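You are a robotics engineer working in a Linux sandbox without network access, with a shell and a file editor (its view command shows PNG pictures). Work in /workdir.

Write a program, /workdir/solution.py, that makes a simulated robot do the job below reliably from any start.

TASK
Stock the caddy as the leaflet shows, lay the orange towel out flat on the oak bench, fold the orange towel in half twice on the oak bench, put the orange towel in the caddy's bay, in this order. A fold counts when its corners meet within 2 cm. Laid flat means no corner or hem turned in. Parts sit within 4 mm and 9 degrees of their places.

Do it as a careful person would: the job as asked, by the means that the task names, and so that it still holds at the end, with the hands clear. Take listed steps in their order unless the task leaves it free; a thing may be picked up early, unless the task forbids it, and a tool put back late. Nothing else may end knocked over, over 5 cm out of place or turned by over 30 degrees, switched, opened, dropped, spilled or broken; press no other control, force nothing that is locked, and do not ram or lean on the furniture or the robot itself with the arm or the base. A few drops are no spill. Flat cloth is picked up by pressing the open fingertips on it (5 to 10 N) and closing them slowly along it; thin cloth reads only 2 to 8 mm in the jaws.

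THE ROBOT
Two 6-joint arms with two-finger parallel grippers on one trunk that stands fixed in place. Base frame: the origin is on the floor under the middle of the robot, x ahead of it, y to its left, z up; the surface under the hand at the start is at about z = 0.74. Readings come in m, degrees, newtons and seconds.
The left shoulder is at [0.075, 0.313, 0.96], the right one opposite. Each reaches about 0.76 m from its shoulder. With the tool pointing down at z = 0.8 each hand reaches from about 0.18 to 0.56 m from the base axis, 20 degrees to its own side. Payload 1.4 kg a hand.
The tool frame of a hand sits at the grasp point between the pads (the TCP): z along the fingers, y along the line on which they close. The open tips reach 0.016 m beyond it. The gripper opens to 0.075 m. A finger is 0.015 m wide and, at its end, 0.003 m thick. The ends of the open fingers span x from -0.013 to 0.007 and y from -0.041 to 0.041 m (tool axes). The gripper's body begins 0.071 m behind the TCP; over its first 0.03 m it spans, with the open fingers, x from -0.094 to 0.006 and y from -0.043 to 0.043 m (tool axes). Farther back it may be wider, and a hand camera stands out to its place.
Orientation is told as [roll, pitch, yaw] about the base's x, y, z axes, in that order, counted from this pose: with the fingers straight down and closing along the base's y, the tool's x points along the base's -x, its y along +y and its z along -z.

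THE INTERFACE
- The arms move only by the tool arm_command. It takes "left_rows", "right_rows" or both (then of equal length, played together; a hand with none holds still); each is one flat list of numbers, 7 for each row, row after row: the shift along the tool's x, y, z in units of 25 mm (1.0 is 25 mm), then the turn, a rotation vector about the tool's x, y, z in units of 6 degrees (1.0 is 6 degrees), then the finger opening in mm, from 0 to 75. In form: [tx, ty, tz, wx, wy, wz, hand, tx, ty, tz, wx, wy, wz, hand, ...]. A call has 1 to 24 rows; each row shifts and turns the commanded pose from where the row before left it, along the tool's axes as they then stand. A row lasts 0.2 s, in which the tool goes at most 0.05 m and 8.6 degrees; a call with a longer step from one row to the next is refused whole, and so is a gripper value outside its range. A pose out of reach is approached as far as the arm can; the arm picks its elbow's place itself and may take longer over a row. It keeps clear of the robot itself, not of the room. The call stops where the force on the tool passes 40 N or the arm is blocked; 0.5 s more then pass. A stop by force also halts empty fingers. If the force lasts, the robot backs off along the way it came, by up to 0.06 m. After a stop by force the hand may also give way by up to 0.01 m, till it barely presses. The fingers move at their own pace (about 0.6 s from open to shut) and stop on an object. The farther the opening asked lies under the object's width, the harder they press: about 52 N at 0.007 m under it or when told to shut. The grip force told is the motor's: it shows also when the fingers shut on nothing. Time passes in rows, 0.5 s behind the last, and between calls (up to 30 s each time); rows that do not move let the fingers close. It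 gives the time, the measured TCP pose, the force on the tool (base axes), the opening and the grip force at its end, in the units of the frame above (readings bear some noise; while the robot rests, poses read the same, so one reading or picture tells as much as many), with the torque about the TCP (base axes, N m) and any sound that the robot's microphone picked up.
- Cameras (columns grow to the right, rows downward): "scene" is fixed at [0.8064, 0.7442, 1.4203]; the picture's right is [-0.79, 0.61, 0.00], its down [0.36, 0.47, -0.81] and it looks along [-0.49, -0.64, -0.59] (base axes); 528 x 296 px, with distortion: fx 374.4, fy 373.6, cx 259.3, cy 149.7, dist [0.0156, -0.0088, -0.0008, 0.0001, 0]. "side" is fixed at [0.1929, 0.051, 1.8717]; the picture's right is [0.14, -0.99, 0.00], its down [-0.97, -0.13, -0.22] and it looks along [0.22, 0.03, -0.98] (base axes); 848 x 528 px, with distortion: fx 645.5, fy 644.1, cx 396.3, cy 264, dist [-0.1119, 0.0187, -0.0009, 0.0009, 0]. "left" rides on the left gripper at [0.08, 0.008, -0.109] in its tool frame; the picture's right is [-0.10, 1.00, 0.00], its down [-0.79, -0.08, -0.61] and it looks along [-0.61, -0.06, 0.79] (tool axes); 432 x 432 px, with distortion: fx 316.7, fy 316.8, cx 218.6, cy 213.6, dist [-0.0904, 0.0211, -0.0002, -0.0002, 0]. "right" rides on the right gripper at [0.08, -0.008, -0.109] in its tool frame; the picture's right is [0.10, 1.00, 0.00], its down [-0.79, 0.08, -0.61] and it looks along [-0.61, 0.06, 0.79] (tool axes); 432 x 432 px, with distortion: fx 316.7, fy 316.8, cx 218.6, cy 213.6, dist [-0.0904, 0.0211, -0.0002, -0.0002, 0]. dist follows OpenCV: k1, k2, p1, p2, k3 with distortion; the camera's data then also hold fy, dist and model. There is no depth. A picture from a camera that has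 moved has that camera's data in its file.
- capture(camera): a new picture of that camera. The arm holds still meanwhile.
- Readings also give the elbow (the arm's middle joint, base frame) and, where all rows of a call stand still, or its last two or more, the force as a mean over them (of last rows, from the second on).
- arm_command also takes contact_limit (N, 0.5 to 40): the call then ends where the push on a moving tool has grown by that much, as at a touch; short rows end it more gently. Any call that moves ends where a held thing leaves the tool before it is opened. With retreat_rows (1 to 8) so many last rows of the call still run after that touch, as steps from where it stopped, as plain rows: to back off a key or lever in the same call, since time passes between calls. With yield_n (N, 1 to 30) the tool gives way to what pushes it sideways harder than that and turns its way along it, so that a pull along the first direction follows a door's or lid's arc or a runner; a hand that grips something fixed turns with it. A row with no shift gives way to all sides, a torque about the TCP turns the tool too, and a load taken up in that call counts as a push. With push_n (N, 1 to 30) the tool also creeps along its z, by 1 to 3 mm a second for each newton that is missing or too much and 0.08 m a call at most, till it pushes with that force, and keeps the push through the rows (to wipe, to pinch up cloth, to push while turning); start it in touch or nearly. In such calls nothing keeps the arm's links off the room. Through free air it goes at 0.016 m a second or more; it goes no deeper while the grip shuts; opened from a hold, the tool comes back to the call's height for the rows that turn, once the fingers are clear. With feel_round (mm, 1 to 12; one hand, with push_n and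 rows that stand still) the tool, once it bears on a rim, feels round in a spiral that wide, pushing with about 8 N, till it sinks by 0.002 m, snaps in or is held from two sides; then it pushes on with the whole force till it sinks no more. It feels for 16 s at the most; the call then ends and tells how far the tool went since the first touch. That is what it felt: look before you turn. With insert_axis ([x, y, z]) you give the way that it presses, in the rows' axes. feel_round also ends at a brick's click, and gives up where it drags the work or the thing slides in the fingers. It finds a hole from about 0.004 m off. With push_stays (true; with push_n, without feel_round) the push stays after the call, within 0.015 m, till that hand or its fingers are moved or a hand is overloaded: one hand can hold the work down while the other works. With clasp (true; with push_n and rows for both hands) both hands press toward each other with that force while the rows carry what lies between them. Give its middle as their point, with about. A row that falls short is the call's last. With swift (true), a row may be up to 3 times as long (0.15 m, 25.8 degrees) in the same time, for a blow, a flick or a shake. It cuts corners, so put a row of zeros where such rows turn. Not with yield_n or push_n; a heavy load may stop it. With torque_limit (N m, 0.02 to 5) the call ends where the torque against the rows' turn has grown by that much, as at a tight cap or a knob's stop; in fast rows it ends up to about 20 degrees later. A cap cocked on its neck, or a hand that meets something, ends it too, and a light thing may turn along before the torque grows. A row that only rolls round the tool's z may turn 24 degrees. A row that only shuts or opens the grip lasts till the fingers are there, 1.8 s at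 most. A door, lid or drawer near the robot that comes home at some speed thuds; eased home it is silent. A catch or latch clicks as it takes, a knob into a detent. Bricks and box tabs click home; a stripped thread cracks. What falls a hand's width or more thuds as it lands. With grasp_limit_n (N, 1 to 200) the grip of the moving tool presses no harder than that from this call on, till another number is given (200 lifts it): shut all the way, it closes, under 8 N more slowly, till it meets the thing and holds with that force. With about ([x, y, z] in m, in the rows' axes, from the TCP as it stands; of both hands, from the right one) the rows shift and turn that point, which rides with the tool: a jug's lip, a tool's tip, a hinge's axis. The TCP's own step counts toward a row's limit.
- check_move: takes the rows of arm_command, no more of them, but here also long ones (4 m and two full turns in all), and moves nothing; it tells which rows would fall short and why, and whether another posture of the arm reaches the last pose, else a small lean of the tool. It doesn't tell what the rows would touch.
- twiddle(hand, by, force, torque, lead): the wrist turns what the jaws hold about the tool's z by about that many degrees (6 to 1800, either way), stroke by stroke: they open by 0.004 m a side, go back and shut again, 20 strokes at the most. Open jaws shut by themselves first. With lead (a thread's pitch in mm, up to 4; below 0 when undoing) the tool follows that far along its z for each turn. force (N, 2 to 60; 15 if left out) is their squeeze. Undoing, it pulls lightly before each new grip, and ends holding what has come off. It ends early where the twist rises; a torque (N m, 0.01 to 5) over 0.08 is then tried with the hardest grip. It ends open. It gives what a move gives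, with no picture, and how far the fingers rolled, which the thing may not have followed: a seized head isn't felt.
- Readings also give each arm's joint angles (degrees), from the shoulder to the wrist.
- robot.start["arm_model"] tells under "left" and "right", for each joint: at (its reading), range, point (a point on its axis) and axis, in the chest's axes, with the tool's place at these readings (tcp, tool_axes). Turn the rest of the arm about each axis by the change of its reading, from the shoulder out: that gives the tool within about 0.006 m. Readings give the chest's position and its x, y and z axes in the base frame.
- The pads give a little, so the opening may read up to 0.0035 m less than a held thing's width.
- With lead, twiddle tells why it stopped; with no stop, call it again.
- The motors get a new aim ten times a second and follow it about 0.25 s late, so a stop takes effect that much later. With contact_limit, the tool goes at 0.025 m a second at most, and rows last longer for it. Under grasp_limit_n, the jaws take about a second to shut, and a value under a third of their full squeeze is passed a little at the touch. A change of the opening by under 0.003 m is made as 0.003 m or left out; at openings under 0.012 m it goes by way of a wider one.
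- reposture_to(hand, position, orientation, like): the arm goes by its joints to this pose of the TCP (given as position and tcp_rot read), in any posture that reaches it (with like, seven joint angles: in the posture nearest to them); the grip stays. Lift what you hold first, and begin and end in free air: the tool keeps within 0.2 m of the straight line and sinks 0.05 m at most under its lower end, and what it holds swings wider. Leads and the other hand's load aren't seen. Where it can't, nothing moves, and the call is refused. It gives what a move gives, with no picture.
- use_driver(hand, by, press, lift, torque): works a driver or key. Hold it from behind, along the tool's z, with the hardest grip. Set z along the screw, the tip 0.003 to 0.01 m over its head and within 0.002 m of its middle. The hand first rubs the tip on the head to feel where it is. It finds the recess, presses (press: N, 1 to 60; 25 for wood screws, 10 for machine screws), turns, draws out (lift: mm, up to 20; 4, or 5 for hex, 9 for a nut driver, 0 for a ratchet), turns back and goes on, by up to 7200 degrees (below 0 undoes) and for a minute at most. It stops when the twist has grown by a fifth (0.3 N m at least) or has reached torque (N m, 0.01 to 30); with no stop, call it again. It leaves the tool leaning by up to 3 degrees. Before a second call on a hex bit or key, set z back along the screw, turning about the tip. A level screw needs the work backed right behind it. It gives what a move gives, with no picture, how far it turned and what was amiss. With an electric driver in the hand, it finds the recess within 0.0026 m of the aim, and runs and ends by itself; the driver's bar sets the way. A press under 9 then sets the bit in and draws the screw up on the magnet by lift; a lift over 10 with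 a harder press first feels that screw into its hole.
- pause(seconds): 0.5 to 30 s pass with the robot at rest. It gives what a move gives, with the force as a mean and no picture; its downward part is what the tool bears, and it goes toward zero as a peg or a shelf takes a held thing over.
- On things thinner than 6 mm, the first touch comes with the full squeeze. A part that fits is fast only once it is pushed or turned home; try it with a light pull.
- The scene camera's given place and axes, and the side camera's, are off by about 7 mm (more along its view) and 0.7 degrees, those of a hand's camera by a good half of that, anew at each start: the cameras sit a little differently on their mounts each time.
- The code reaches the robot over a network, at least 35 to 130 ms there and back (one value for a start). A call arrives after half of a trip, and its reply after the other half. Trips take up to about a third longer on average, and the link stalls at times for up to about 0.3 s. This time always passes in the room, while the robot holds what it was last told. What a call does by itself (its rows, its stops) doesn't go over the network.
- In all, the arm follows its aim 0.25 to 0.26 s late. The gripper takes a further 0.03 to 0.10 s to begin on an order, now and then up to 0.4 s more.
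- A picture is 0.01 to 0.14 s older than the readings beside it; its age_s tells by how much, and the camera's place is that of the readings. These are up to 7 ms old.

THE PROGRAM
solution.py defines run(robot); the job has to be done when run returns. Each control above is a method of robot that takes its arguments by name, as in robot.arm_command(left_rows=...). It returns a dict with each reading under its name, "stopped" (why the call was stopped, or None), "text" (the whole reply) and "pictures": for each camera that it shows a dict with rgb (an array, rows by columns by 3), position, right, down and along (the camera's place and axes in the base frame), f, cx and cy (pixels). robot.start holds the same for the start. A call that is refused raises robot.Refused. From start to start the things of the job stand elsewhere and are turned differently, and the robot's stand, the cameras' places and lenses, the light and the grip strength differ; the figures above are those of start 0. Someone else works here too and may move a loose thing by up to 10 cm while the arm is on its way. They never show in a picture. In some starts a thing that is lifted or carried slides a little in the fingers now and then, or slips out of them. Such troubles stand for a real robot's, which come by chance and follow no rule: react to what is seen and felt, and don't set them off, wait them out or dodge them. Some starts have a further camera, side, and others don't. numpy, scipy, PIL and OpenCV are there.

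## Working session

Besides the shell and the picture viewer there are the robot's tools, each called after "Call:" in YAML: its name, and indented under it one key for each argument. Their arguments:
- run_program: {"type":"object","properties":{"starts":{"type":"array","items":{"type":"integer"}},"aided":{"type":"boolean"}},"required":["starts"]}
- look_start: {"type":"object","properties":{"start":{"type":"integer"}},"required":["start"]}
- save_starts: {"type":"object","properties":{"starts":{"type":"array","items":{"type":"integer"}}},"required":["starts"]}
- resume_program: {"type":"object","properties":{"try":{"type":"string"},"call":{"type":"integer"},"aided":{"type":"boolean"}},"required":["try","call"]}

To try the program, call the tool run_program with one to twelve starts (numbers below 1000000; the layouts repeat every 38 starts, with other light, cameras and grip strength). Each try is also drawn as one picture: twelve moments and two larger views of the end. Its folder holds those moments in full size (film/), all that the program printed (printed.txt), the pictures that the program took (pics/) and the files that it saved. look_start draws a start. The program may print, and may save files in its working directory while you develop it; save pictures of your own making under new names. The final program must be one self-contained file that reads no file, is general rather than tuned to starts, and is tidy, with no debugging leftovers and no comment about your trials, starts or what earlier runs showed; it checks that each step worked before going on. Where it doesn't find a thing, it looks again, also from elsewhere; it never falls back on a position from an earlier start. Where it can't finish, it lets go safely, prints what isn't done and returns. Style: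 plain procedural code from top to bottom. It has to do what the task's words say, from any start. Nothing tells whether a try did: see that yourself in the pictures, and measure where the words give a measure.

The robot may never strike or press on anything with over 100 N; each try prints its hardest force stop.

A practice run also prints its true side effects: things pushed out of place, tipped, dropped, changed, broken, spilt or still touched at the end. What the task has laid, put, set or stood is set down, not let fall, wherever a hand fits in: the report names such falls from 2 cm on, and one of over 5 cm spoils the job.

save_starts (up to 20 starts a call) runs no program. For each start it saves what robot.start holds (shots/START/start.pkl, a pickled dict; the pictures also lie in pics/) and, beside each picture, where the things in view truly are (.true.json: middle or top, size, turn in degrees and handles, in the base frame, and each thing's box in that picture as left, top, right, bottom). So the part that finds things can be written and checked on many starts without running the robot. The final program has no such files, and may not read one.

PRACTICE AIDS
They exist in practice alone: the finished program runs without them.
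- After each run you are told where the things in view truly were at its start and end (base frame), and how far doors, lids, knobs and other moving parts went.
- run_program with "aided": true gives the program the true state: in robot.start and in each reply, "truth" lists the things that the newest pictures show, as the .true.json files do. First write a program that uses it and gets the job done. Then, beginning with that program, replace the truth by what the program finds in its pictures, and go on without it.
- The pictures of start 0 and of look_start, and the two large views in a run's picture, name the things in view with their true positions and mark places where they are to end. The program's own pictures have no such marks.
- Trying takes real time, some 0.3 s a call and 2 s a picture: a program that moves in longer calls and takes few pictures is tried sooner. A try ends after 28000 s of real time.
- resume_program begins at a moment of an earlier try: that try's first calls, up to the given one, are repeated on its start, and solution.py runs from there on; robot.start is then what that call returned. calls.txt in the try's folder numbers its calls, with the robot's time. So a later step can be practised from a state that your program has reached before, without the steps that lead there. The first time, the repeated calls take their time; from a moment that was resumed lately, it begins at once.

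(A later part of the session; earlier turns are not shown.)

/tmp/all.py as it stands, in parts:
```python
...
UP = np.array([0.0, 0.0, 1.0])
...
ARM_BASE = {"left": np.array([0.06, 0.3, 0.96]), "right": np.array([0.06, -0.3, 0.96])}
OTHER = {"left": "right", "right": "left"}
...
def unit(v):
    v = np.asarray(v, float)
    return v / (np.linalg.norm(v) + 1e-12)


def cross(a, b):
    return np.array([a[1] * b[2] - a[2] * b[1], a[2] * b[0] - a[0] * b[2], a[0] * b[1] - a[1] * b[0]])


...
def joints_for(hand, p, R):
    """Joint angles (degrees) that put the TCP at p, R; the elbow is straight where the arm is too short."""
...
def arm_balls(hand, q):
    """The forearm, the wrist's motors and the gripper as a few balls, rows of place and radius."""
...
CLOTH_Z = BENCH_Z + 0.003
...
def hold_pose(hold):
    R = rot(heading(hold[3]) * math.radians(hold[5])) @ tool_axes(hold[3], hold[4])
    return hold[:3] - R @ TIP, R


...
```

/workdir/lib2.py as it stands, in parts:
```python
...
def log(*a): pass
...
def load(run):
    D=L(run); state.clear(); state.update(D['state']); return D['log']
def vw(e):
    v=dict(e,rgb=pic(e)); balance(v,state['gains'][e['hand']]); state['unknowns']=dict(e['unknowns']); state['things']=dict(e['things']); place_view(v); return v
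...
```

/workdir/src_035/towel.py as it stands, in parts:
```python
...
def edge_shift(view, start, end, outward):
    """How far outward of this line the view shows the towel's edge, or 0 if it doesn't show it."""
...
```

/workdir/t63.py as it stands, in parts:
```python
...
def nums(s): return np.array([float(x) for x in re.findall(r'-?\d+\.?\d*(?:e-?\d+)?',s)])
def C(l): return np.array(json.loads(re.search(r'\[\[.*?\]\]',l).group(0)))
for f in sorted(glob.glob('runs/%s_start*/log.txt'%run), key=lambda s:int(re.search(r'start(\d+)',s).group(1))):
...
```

```bash
cd /workdir; cat >> t65.py <<'E'
print()
for r in rows:
    if r[2] or r[5]['r'][1]>0.1:
        pl=r[5]; H={h:np.array([*pl[h[0]][:2],CLOTH_Z+0.02,*pl[h[0]][2:],0]) for h in OTHER}
        q={h:joints_for(h,*hold_pose(H[h])) for h in OTHER}; B={h:arm_balls(h,q[h]) for h in OTHER}
        out=[]
        for h in OTHER:
            e=B[h][0,:3]; sh=ARM_BASE[h]
            U=np.array([[*(sh+p*(e-sh)),0.035] for p in (0,0.25,0.5,0.75)]+[[*(sh-0.05*UP),0.05]])
            D=np.linalg.norm(U[:,None,:3]-B[OTHER[h]][:,:3],axis=2)-U[:,None,3]-B[OTHER[h]][:,3]
            out.append((round(D.min(),3),np.unravel_index(D.argmin(),D.shape)))
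        D=np.linalg.norm(B['left'][:4,None,:3]-B['right'][:,:3],axis=2)-B['left'][:4,None,3]-B['right'][:,3]
        print(r[1],r[2],'%.3f'%r[0],r[3],r[4],out,round(D.min(),3),np.unravel_index(D.argmin(),D.shape),pl)
E
python t65.py | sed -n '37,$p' | cut -c1-220; grep -h "meet the robot's body" runs/03[45]_start*/log.txt | awk '{print $4,$7,$8,$9,$10}' | sed 's/\[//g' | awk '{printf "%s %.2f %.2f\n",$1,$2,$3}' | sort | uniq -c | sort -k1 -n -r | head -20
```

```text
034_start76/ False 0.026 11 13 [(0.278, (4, 13)), (0.325, (3, 9))] 0.195 (3, 4) {'l': [0.287, 0.252, 56.222, 18.0], 'r': [0.451, 0.121, 65.222, 36.0]}
034_start77/ False 0.025 11 13 [(0.34, (4, 13)), (0.197, (3, 9))] 0.196 (3, 4) {'l': [0.274, 0.13, 73.021, 0.0], 'r': [0.507, 0.11, 82.021, 36.0]}
034_start78/ False 0.033 11 13 [(0.337, (4, 13)), (0.207, (3, 9))] 0.211 (3, 4) {'l': [0.259, 0.107, 76.569, -6.0], 'r': [0.494, 0.105, 85.569, 42.0]}
034_start82/ True 0.015 11 11 [(0.044, (2, 4)), (0.332, (3, 1))] 0.051 (1, 5) {'l': [0.468, 0.288, -100.153, -12.0], 'r': [0.252, 0.29, 88.847, 36.0]}
034_start82/ True 0.022 11 13 [(0.264, (4, 13)), (0.298, (3, 9))] 0.149 (3, 4) {'l': [0.276, 0.154, 63.461, 12.0], 'r': [0.38, 0.036, 57.461, 30.0]}
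034_start83/ True 0.026 11 13 [(0.338, (3, 1)), (0.153, (3, 4))] 0.137 (3, 2) {'l': [0.273, -0.046, 34.289, 6.0], 'r': [0.399, -0.142, 13.289, 0.0]}
034_start90/ True 0.024 11 13 [(0.061, (3, 4)), (0.337, (3, 0))] 0.031 (1, 4) {'l': [0.528, 0.205, -98.624, 12.0], 'r': [0.278, 0.177, -44.624, 0.0]}
034_start90/ False 0.012 11 13 [(0.061, (3, 4)), (0.341, (3, 0))] 0.031 (1, 4) {'l': [0.522, 0.197, -98.72, 18.0], 'r': [0.291, 0.167, -44.72, 6.0]}
034_start98/ False 0.025 11 14 [(0.115, (3, 4)), (0.359, (3, 0))] 0.039 (2, 5) {'l': [0.577, 0.213, -52.051, 18.0], 'r': [0.438, 0.104, -13.051, 36.0]}
034_start98/ False 0.036 11 13 [(0.34, (4, 13)), (0.305, (3, 9))] 0.218 (3, 4) {'l': [0.301, 0.237, 50.46, 12.0], 'r': [0.523, 0.127, 59.46, 42.0]}
035_start125 True 0.020 11 13 [(0.061, (3, 4)), (0.322, (3, 0))] 0.026 (1, 4) {'l': [0.501, 0.207, -93.898, 0.0], 'r': [0.261, 0.163, -39.898, 0.0]}
035_start125 True 0.026 11 13 [(0.059, (3, 4)), (0.327, (3, 0))] 0.027 (1, 4) {'l': [0.493, 0.199, -79.46, 6.0], 'r': [0.272, 0.157, -40.46, 6.0]}
035_start125 True 0.018 11 13 [(0.057, (3, 4)), (0.317, (3, 0))] 0.016 (1, 4) {'l': [0.484, 0.2, -79.432, 0.0], 'r': [0.279, 0.155, -40.432, 6.0]}
035_start125 False 0.025 11 13 [(0.071, (3, 4)), (0.338, (3, 0))] 0.041 (2, 4) {'l': [0.491, 0.203, -77.331, 12.0], 'r': [0.269, 0.157, -38.331, 6.0]}
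035_start125 False 0.025 11 13 [(0.112, (4, 9)), (0.377, (3, 0))] 0.082 (2, 5) {'l': [0.47, 0.283, -58.87, 6.0], 'r': [0.289, 0.116, -34.87, 12.0]}
035_start129 True 0.023 1 5 [(0.053, (3, 4)), (0.349, (3, 0))] 0.016 (1, 5) {'l': [0.548, 0.143, -104.065, 36.0], 'r': [0.326, 0.128, -35.065, 18.0]}
035_start131 True 0.028 0 4 [(0.016, (3, 4)), (0.349, (3, 0))] 0.021 (0, 4) {'l': [0.562, 0.179, -90.533, 30.0], 'r': [0.307, 0.168, -186.533, 6.0]}
035_start131 True 0.035 1 5 [(0.043, (3, 4)), (0.347, (3, 0))] 0.026 (1, 5) {'l': [0.552, 0.172, -90.603, 30.0], 'r': [0.317, 0.155, -21.603, 18.0]}
035_start131 True 0.029 11 13 [(0.077, (3, 9)), (0.337, (3, 0))] 0.026 (2, 5) {'l': [0.557, 0.166, -96.13, 24.0], 'r': [0.303, 0.185, -42.13, -12.0]}
035_start131 True 0.018 11 13 [(0.085, (3, 4)), (0.334, (3, 0))] 0.022 (2, 5) {'l': [0.547, 0.161, -96.645, 24.0], 'r': [0.309, 0.177, -42.645, -6.0]}
035_start131 True 0.025 11 13 [(0.089, (3, 4)), (0.339, (3, 0))] 0.024 (2, 4) {'l': [0.539, 0.15, -81.807, 30.0], 'r': [0.312, 0.171, -42.807, 0.0]}
035_start132 True 0.034 11 13 [(0.066, (3, 4)), (0.341, (3, 0))] 0.028 (1, 5) {'l': [0.547, 0.148, -101.981, 24.0], 'r': [0.295, 0.134, -47.981, 6.0]}
035_start132 True 0.016 11 13 [(0.075, (3, 4)), (0.337, (3, 0))] 0.032 (1, 5) {'l': [0.538, 0.141, -102.662, 24.0], 'r': [0.304, 0.129, -48.662, 6.0]}
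035_start133 True 0.024 1 4 [(0.045, (3, 4)), (0.334, (3, 0))] 0.019 (1, 4) {'l': [0.539, 0.186, -102.075, 18.0], 'r': [0.289, 0.168, -33.075, 6.0]}
035_start133 True 0.030 1 4 [(0.048, (3, 4)), (0.335, (3, 0))] 0.024 (1, 4) {'l': [0.523, 0.185, -99.262, 18.0], 'r': [0.295, 0.156, -30.262, 12.0]}
035_start133 True 0.028 11 13 [(0.08, (2, 9)), (0.343, (3, 0))] 0.028 (2, 5) {'l': [0.555, 0.159, -96.048, 30.0], 'r': [0.305, 0.176, -42.048, -6.0]}
035_start133 False 0.025 11 13 [(0.331, (3, 4)), (0.241, (3, 9))] 0.17 (3, 4) {'l': [0.325, 0.184, 83.175, 6.0], 'r': [0.547, 0.137, 47.175, 42.0]}
035_start144 True 0.031 1 5 [(0.062, (3, 4)), (0.348, (3, 0))] 0.023 (1, 5) {'l': [0.546, 0.161, -106.306, 30.0], 'r': [0.287, 0.161, -37.306, 0.0]}
035_start144 False 0.038 2 4 [(0.091, (2, 9)), (0.332, (3, 0))] 0.033 (2, 4) {'l': [0.526, 0.168, -78.056, 18.0], 'r': [0.276, 0.178, -39.056, -12.0]}
035_start149 False 0.079 11 13 [(0.098, (3, 5)), (0.424, (3, 0))] 0.092 (1, 7) {'l': [0.583, 0.335, -66.027, 30.0], 'r': [0.411, 0.177, 2.973, 42.0]}
035_start149 True 0.028 11 13 [(0.095, (3, 9)), (0.319, (3, 0))] 0.027 (2, 5) {'l': [0.524, 0.05, -93.657, 24.0], 'r': [0.283, 0.098, -54.657, -6.0]}
035_start149 False 0.010 11 13 [(0.096, (3, 9)), (0.306, (3, 1))] 0.027 (2, 5) {'l': [0.512, 0.057, -94.635, 18.0], 'r': [0.292, 0.104, -55.635, -12.0]}
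      8 r 0.32 -0.16
      4 r 0.31 -0.05
      2 r 0.28 -0.02
      2 r 0.28 -0.01
      2 r 0.25 -0.14
      2 r 0.25 -0.07
      2 r 0.24 -0.12
      2 l 0.32 0.16
      2 l 0.26 0.21
      2 l 0.24 0.17
      1 right 1.60 2.00
      1 right 0.90 0.40
      1 r 0.34 -0.01
      1 r 0.32 -0.09
      1 r 0.32 -0.01
      1 r 0.31 0.01
      1 r 0.31 -0.07
      1 r 0.31 -0.02
      1 r 0.31 -0.01
      1 r 0.30 -0.08
```

```bash
cd /workdir; cat > t66.py <<'E'
# fold 2: where the hand's looks put the bottom's hem and near edge, against the true corners
from lib2 import *
import re,glob,json,sys
def C(l): return np.array(json.loads(re.search(r'\[\[.*?\]\]',l).group(0)))/1000
for f in sorted(glob.glob('runs/03[45]_start*/log.txt')):
    ev=[];on=False
    for l in open(f):
        w=l.split()
        if len(w)<4: continue
        if w[2]=='fold2': on=True;c0=last
        elif w[2]=='TOWEL':
            if w[3]=='seen': last=C(l);on=False
            if on and w[3] in('over','low'): ev.append((int(w[1][1:])-1,c0,C(l),w[3]))
    if not ev: continue
    lg=load(f.split('/')[1])
    for k,c0,c,tag in ev:
        v=vw(lg[k]); o=np.argsort(c0[:,1]); R=o[:2][np.argsort(c0[o[:2],2])]
        way=unit((c0[o[:2]].mean(0)-c0[o[2:]].mean(0))*[1,1,0]); across=cross(UP,way)
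        m=c[R].mean(0); m[2]=0.748
        a=edge_shift(v,m+0.008*across,m+0.06*across,way); m2=m+a*way
        b=edge_shift(v,m2-0.006*way,m2-0.036*way,-across)
        d=(c[R]-m)*1000
        print(f[5:17],tag,v['hand'][0],'hem %.1f true %s'%(a*1000,(d@way).round()),'near %.1f true %s'%(b*1000,(-d@across).round()), 'diff %.1f %.1f'%(a*1000-(d@way).max(), b*1000-(-d@across).max()))
E
python t66.py; diff <(grep -n -A16 "^def release" src_034/towel.py | cut -d- -f2-) <(grep -n -A16 "^def release" src/towel.py| cut -d- -f2-); grep -n -A28 "^def turn_over" src_034/towel.py
```

```text
034_start78/ over l hem 11.3 true [-5.  5.] near 9.8 true [ 8. -8.] diff 6.6 1.5
034_start79/ over l hem 5.7 true [-0.  0.] near 0.0 true [ 7. -7.] diff 5.2 -6.5
034_start82/ over l hem 0.0 true [ 1. -1.] near 0.0 true [ 3. -3.] diff -1.1 -3.0
034_start83/ over l hem 13.2 true [-1.  1.] near 0.0 true [ 2. -2.] diff 12.6 -2.5
034_start83/ over l hem 6.9 true [ 2. -2.] near 0.0 true [ 9. -9.] diff 5.2 -9.0
034_start84/ over r hem 0.0 true [-2.  2.] near 0.0 true [ 7. -7.] diff -2.1 -6.6
034_start85/ over l hem 5.5 true [ 0. -0.] near 0.0 true [ 2. -2.] diff 5.1 -2.0
034_start89/ over l hem 4.5 true [-1.  1.] near 0.0 true [ 1. -1.] diff 3.5 -1.5
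034_start90/ over l hem 3.4 true [ 1. -1.] near 9.7 true [ 6. -6.] diff 2.9 3.7
034_start96/ over l hem 5.3 true [-1.  1.] near 4.5 true [ 2. -2.] diff 4.4 2.4
034_start98/ over l hem 6.4 true [ 4. -4.] near 4.1 true [ 1. -1.] diff 2.3 3.6
035_start129 over l hem 6.0 true [ 3. -3.] near 13.4 true [ 9. -9.] diff 3.2 4.4
035_start129 low l hem 5.9 true [ 3. -3.] near 13.3 true [ 9. -9.] diff 2.7 4.3
035_start130 over l hem 6.2 true [ 1. -1.] near 3.3 true [ 1. -1.] diff 5.6 2.3
035_start130 low l hem 5.9 true [ 1. -1.] near 3.9 true [ 1. -1.] diff 5.3 3.0
035_start132 over l hem 3.8 true [-1.  1.] near 7.8 true [ 7. -7.] diff 2.5 0.5
035_start132 low l hem 5.3 true [-1.  1.] near 8.9 true [ 7. -7.] diff 4.5 1.6
035_start133 over l hem 9.1 true [-3.  3.] near 5.0 true [ 1. -1.] diff 6.1 4.0
035_start133 low l hem 8.0 true [-4.  4.] near 4.3 true [ 1. -1.] diff 4.5 3.4
035_start137 over l hem 7.3 true [ 1. -1.] near 5.2 true [ 2. -2.] diff 6.8 3.2
035_start137 low l hem 4.9 true [ 1. -1.] near 4.3 true [ 2. -2.] diff 4.4 2.3
035_start138 over l hem 2.5 true [ 2. -2.] near 0.5 true [-0.  0.] diff 1.0 0.1
035_start138 low l hem 2.8 true [ 2. -2.] near 2.5 true [-0.  0.] diff 1.2 2.1
035_start144 over l hem 4.8 true [ 3. -3.] near 4.3 true [ 0. -0.] diff 2.3 3.8
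035_start144 low l hem 4.6 true [ 3. -3.] near 5.3 true [ 0. -0.] diff 2.1 4.8
035_start151 over l hem 6.6 true [-2.  2.] near 14.5 true [ 4. -4.] diff 4.1 10.3
035_start151 low l hem 6.9 true [-3.  3.] near 11.4 true [ 4. -4.] diff 3.9 7.2
1c1
< 295:def release(ways, opening, stroke=0.0, onward=np.zeros(3)):
---
> 316:def release(ways, opening, stroke=0.0, onward=np.zeros(3), rise=0.0):
4c4
<     The other then strokes flat what they held, along that way and onward, and the hands go up."""
---
>     The other then rises by so much and strokes flat what they held, along that way and onward, and the hands go up."""
11c11,12
<     stroked = {hand: shifted(hold, stroke * (unit(ways[hand] + onward) + 0.2 * UP)) for hand, hold in stations[-1].items()}
---
>     risen = {hand: above(hold, rise) for hand, hold in stations[-1].items()}
>     stroked = {hand: shifted(hold, stroke * (unit(ways[hand] + onward) + 0.2 * UP)) for hand, hold in risen.items()}
13c14
<         lead([stroked], 0.006, touching=True)
---
>         lead([risen] * bool(rise) + [stroked], 0.006, touching=True)
17d17
< def pinch(holds, opening, force, inward, least):
606:def turn_over(holds, ends, way, layers, opening, edges):
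607-    """Carries the held hem over to lie at the ends. On the way each hand looks at the edges, rows of two ends and the way outward, that it is to meet."""
608-    least = 0.7 * PINCHES[layers][3]
609-    ends = {hand: np.array([*end[:2], holds[hand][2] + 2 * layers * PLY]) for hand, end in ends.items()}
610-    done = carry(arc(holds, ends, way, ARC[:4]), least)
611-    if done:
612-        for hand in holds:
613-            view, moved = look(hand), np.zeros(3)
614-            for start, end, outward in edges[hand]:
615-                moved += edge_shift(view, start + moved, end + moved, outward) * outward
616-            ends[hand] = ends[hand] + moved
617-        snap('over', ('scene',))  #dev
618-        stations = arc(holds, ends, way, ARC[4:])
619-        done = carry(stations, least, 0.01)
620-    if not done:
621-        put_down(holds)
622-        return
623-    for hand, hold in stations[-1].items():
624-        settle(hand, hold_pose(hold)[0], 0.002)
625-        log('down', hand, np.round(hold_now(hand), 4), np.round(hold, 4)); look(hand)  #dev
626-    snap('down', ('scene',))  #dev
627-    release({hand: way for hand in holds}, opening, 0.03)
628-
629-
630-def fold_once(cloth, misses):
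631-    """Both hands take the far corners and lay them on the near ones. False if they don't catch them.
632-
633-    The top layer is laid a little to the right: it is the inner one of the second fold, and then comes out longer on the left."""
634-    box = box_of(cloth)
```

```bash
cd /workdir; python t56.py 034 | cut -c1-130; python t56.py 033 | cut -c1-130; cat t55.py
```

```text
76 0 @599 0.38 0.86 0.98 F1(8,10) |no| 0.51 x 0.5 0.49 x 0.5 0.49 0.55 0.42 x 0.42 0.49 0.83
77 1 @728 0.38 0.86 0.98 1.0 F1(11,20) x F2(322) |no| 0.52 0.53 0.48 0.91 0.97 0.95
78 2 @629 0.39 0.88 0.82 0.99 F1(9,17) |no| 0.5 x 0.49 0.51 0.97 F1(10,19) F2(47) x S(47) x S(50) END(74) 0.28 |no| 0.28 DO 0.24
79 3 @577 0.38 0.88 0.93 1.0 F1(13,14) F2(18) x S(18) x S(17) END(141) 0.28 |no| 0.28 DO 0.45 0.69 0.79 0.99 F1(5,14) |no| 0.49 x 
82 6 @577 0.38 0.82 x 0.81 0.9 x 0.9 x 0.9 0.91 0.82 x 0.83 1.0 F1(5,13) F2(22) |no| 0.27 0.31 DO 0.33 0.35
83 7 @591 0.4 0.91 x 0.87 1.0 F1(5,8) F2(29) x S(29) x S(29) x S(29) x S(29) |no| 0.28 0.3 0.69 0.99 F1(5,18) F2(19) |no| 0.27 0.6
84 8 @624 0.41 0.9 0.88 1.0 F1(14,19) F2(16) x S(14) END(20) |OK|
85 9 @628 0.41 0.99 F1(3,27) F2(190) |no| 0.26 DO x 0.27 DO x 0.28 DO 0.27 0.27 x 0.26 x 0.26 x 0.26 0.68 PD 0.63 1.0 0.99
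89 13 @743 0.39 0.88 0.74 1.0 F1(4,9) F2(15) x S(13) x S(17) END(48) 0.24 |no| 0.24 DO 0.23 0.35 0.55
90 14 @596 0.39 0.91 x 0.9 0.88 x 0.88 0.94 1.0 F1(12,17) F2(11) x S(15) x S(17) END(34) |OK|
96 20 @659 0.4 0.97 1.0 F1(4,13) F2(16) x S(17) x S(18) END(20) |OK|
98 22 @605 0.38 0.7 1.0 F1(5,10) F2(26) x S(23) x S(20) END(94) |OK|
40 2 @593 0.39 0.93 0.95 0.99 x 0.98 0.51 0.33 0.33 x 0.33 x 0.34 0.26 0.44 0.64 1.0 x 0.99 x 0.99 0.51 0.33
43 5 @631 0.38 x 0.49 0.81 x 0.83 0.9 1.0 x 0.99 0.99 0.53 0.27 END(74)
48 10 @627 0.38 x 0.41 0.96 0.93 x 0.96 0.5 0.5 0.98 0.51 x 0.52 0.28 END(19)
50 12 @674 0.44 x 0.45 0.79 0.97 x 0.98 x 0.97 0.9 0.86 0.99 0.51 0.27 END(77)
exec(open('t38.py').read().split('\nif __name__')[0])
exec(open('src/job.py').read())
import pickle
SL=[];OUT=[];VAR=dict(near=float(os.environ.get('NEAR',.078)),lean=32,bench=None)
def snap(*a): pass
def mark(n): pass
def extra(): return ''
def keep(*a): pass
def log(*a):
    if a[0]=='station':
        if 'stow' in OUT[-1] and a[2]['r'][2]>.95: OUT.append(' stow:%d,%d,%d'%(a[2]['r'][2]*1000,*a[2]['r'][3:5]))
        SL.append(a[1])
        if a[1]<-2 and os.environ.get('V'): print('   ',OUT[-1],*a[1:])
    if a[0]=='fold1' and a[1]<0 and os.environ.get('V'): print('   ',a)
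    if a[0] in('fold1',): OUT.append(' f1 %d'%round(a[1]))
    if a[0]=='fold2': OUT.append(' f2 '+'/'.join('%d'%round(p[0]) for p in a[2]))
    if a[0]=='stow': OUT.append(' stow %d yaw%d t%d/%d l%d way%d'%(round(a[2]),a[3][3],a[3][4],a[5][4],a[5][5],bearing(a[4]))+str([int(t) for t in a[6]]))
    if a[0]=='closed' and a[6]: OUT.append(' sc%d'%a[6])
    if a[0]=='shove': OUT.append(' SHOVE'+a[1][0])
    if a[0]=='travel' and state['held']['right']: OUT.append(' lift%d'%(a[2]*100))
    if a[0]=='travel' and a[3]<-0.004: OUT.append(' TR%s%d'%(a[1],a[3]*1000))
    if a[0] in('IN THE WAY','PUT DOWN','PINCH FAILED','draw out'): OUT.append(' '+a[0])
def fake(middle,ahead,half):
    span=np.arange(-0.32,0.32,FINE); P=np.stack(np.broadcast_arrays(middle[0]+span[:,None],middle[1]+span[None,:],CLOTH_Z),-1)
    m=((np.abs((P-middle)@ahead)<half[0]+.002)&(np.abs((P-middle)@cross(UP,ahead))<half[1]+.002)).astype(np.float32)
    g=globals(); old={k:g[k] for k in('project','sample','colour_mask','dark_lines')}
    g.update(project=lambda *a:0,sample=lambda im,p:im,colour_mask=lambda *a:m,dark_lines=lambda v:m*0)
    c=cloth_map([{'clear':m*0+1}],middle); g.update(old); return c
class Robot:
    def __init__(s):
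        s.pose={h:(np.array([.29,SIDES[h]*.39,.97]),tool_axes(0)) for h in OTHER}; s.w={h:.075 for h in OTHER}; s.t=0; s.shut=.004; s.calls=0
    def reply(s):
        r={'stopped':None,'time':s.t,'text':''}
        for h,(p,R) in s.pose.items():
            p=p+max(0,.7415-true_pose(h,joints_for(h,p,R))[0][2]+.016)*UP
            r.update({h+'_position':p,h+'_tcp_rot':Rotation.from_matrix(R@TOOL_DOWN.T).as_euler('xyz',degrees=True),h+'_grip_width':s.w[h],h+'_contact_force':[0,0,0]})
        return r
    def arm_command(s,grasp_limit_n=None,**k):
        assert len({len(v) for v in k.values()})==1
        for name,rows in k.items():
            h=name[:-5]; rows=np.reshape(rows,(-1,7)); assert len(rows)<=24 and np.isfinite(rows).all()
            for r in rows:
                assert np.linalg.norm(r[:3])<=2 and np.linalg.norm(r[3:6])*6<=8.6 and 0<=r[6]<=75,r
                p,R=s.pose[h]; s.pose[h]=p+R@r[:3]*.025,R@rot(np.radians(r[3:6]*6)); s.w[h]=max(s.shut,r[6]/1000)
        s.t+=len(rows)*.2+.7; s.calls+=1; return s.reply()
LAG=LAG*0
look=lambda h:None
edge_shift=lambda *a:0
see_tray=lambda:True
def slide_tray(g): state['things']['tray']['at']=g
def layout(): return S
def part(name):
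    for h in OTHER: park(h)
    OUT.append('%s/%d'%(name,round(min(SL))) if SL else name); SL.clear()
for S in map(int,sys.argv[1:]):
    setup(S); t0=time.time(); del state['things']['towel']; OUT.clear()
    R=state['robot']=Robot(); state.update(reply=R.reply(),loose={h:np.zeros(6) for h in OTHER},way={h:np.zeros(6) for h in OTHER},held={h:None for h in OTHER},grip={h:75. for h in OTHER}); state['aim']={h:read_pose(h) for h in OTHER}
    middle,ahead=make_room()
    OUT.append('%2d f%.2f (%.3f %5.2f %3d) r%d%s'%(S,state['front'],*middle[:2],bearing(ahead),1000*gaps(patch_points(middle,ahead),('bench','towel','leaflet')).min(),'T'*('tray home' in state)))
    c=fake(middle,ahead,(.155,.155)); note_towel(middle,ahead)
    for held in (None,ahead)*(not os.environ.get('Q')):
        holds,way=plan_laying(c,15,held,[],ahead,.05,.008); hang_and_lay(pinch(holds,.05,8,np.zeros(3),THINNEST),way,middle,ahead,.05); part(' lay%d'%bearing(way))
    OUT.append(' %d'%(1000*(slope_to(middle,-ahead)[0]-slope_to(middle,-ahead)[-1])[0]))
    if not os.environ.get('Q'): fold_once(c,0); part('')
    c=fake(middle-.0775*ahead,ahead,(.0775,.155)); R.shut=.008; fold_again(c,0); part('')
    c=fake(middle-.0775*ahead-.0775*cross(UP,ahead),ahead,(.0775,.0775)); R.shut=.016
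    m=hem_options(c)[0][0][0]; OUT.append(' hem%.0f'%m)
    if m<2: shove(c); c=fake(c['middle']+[0,.09,0],ahead,(.0775,.0775))
    stow(c); part('')
    if S%4==0 and not os.environ.get('Q'):
        draw_out(c,45,middle,.05,.008); part(''); put_down(['left','right'])
    print(''.join(OUT),'%.0fs'%(time.time()-t0),flush=True)
```

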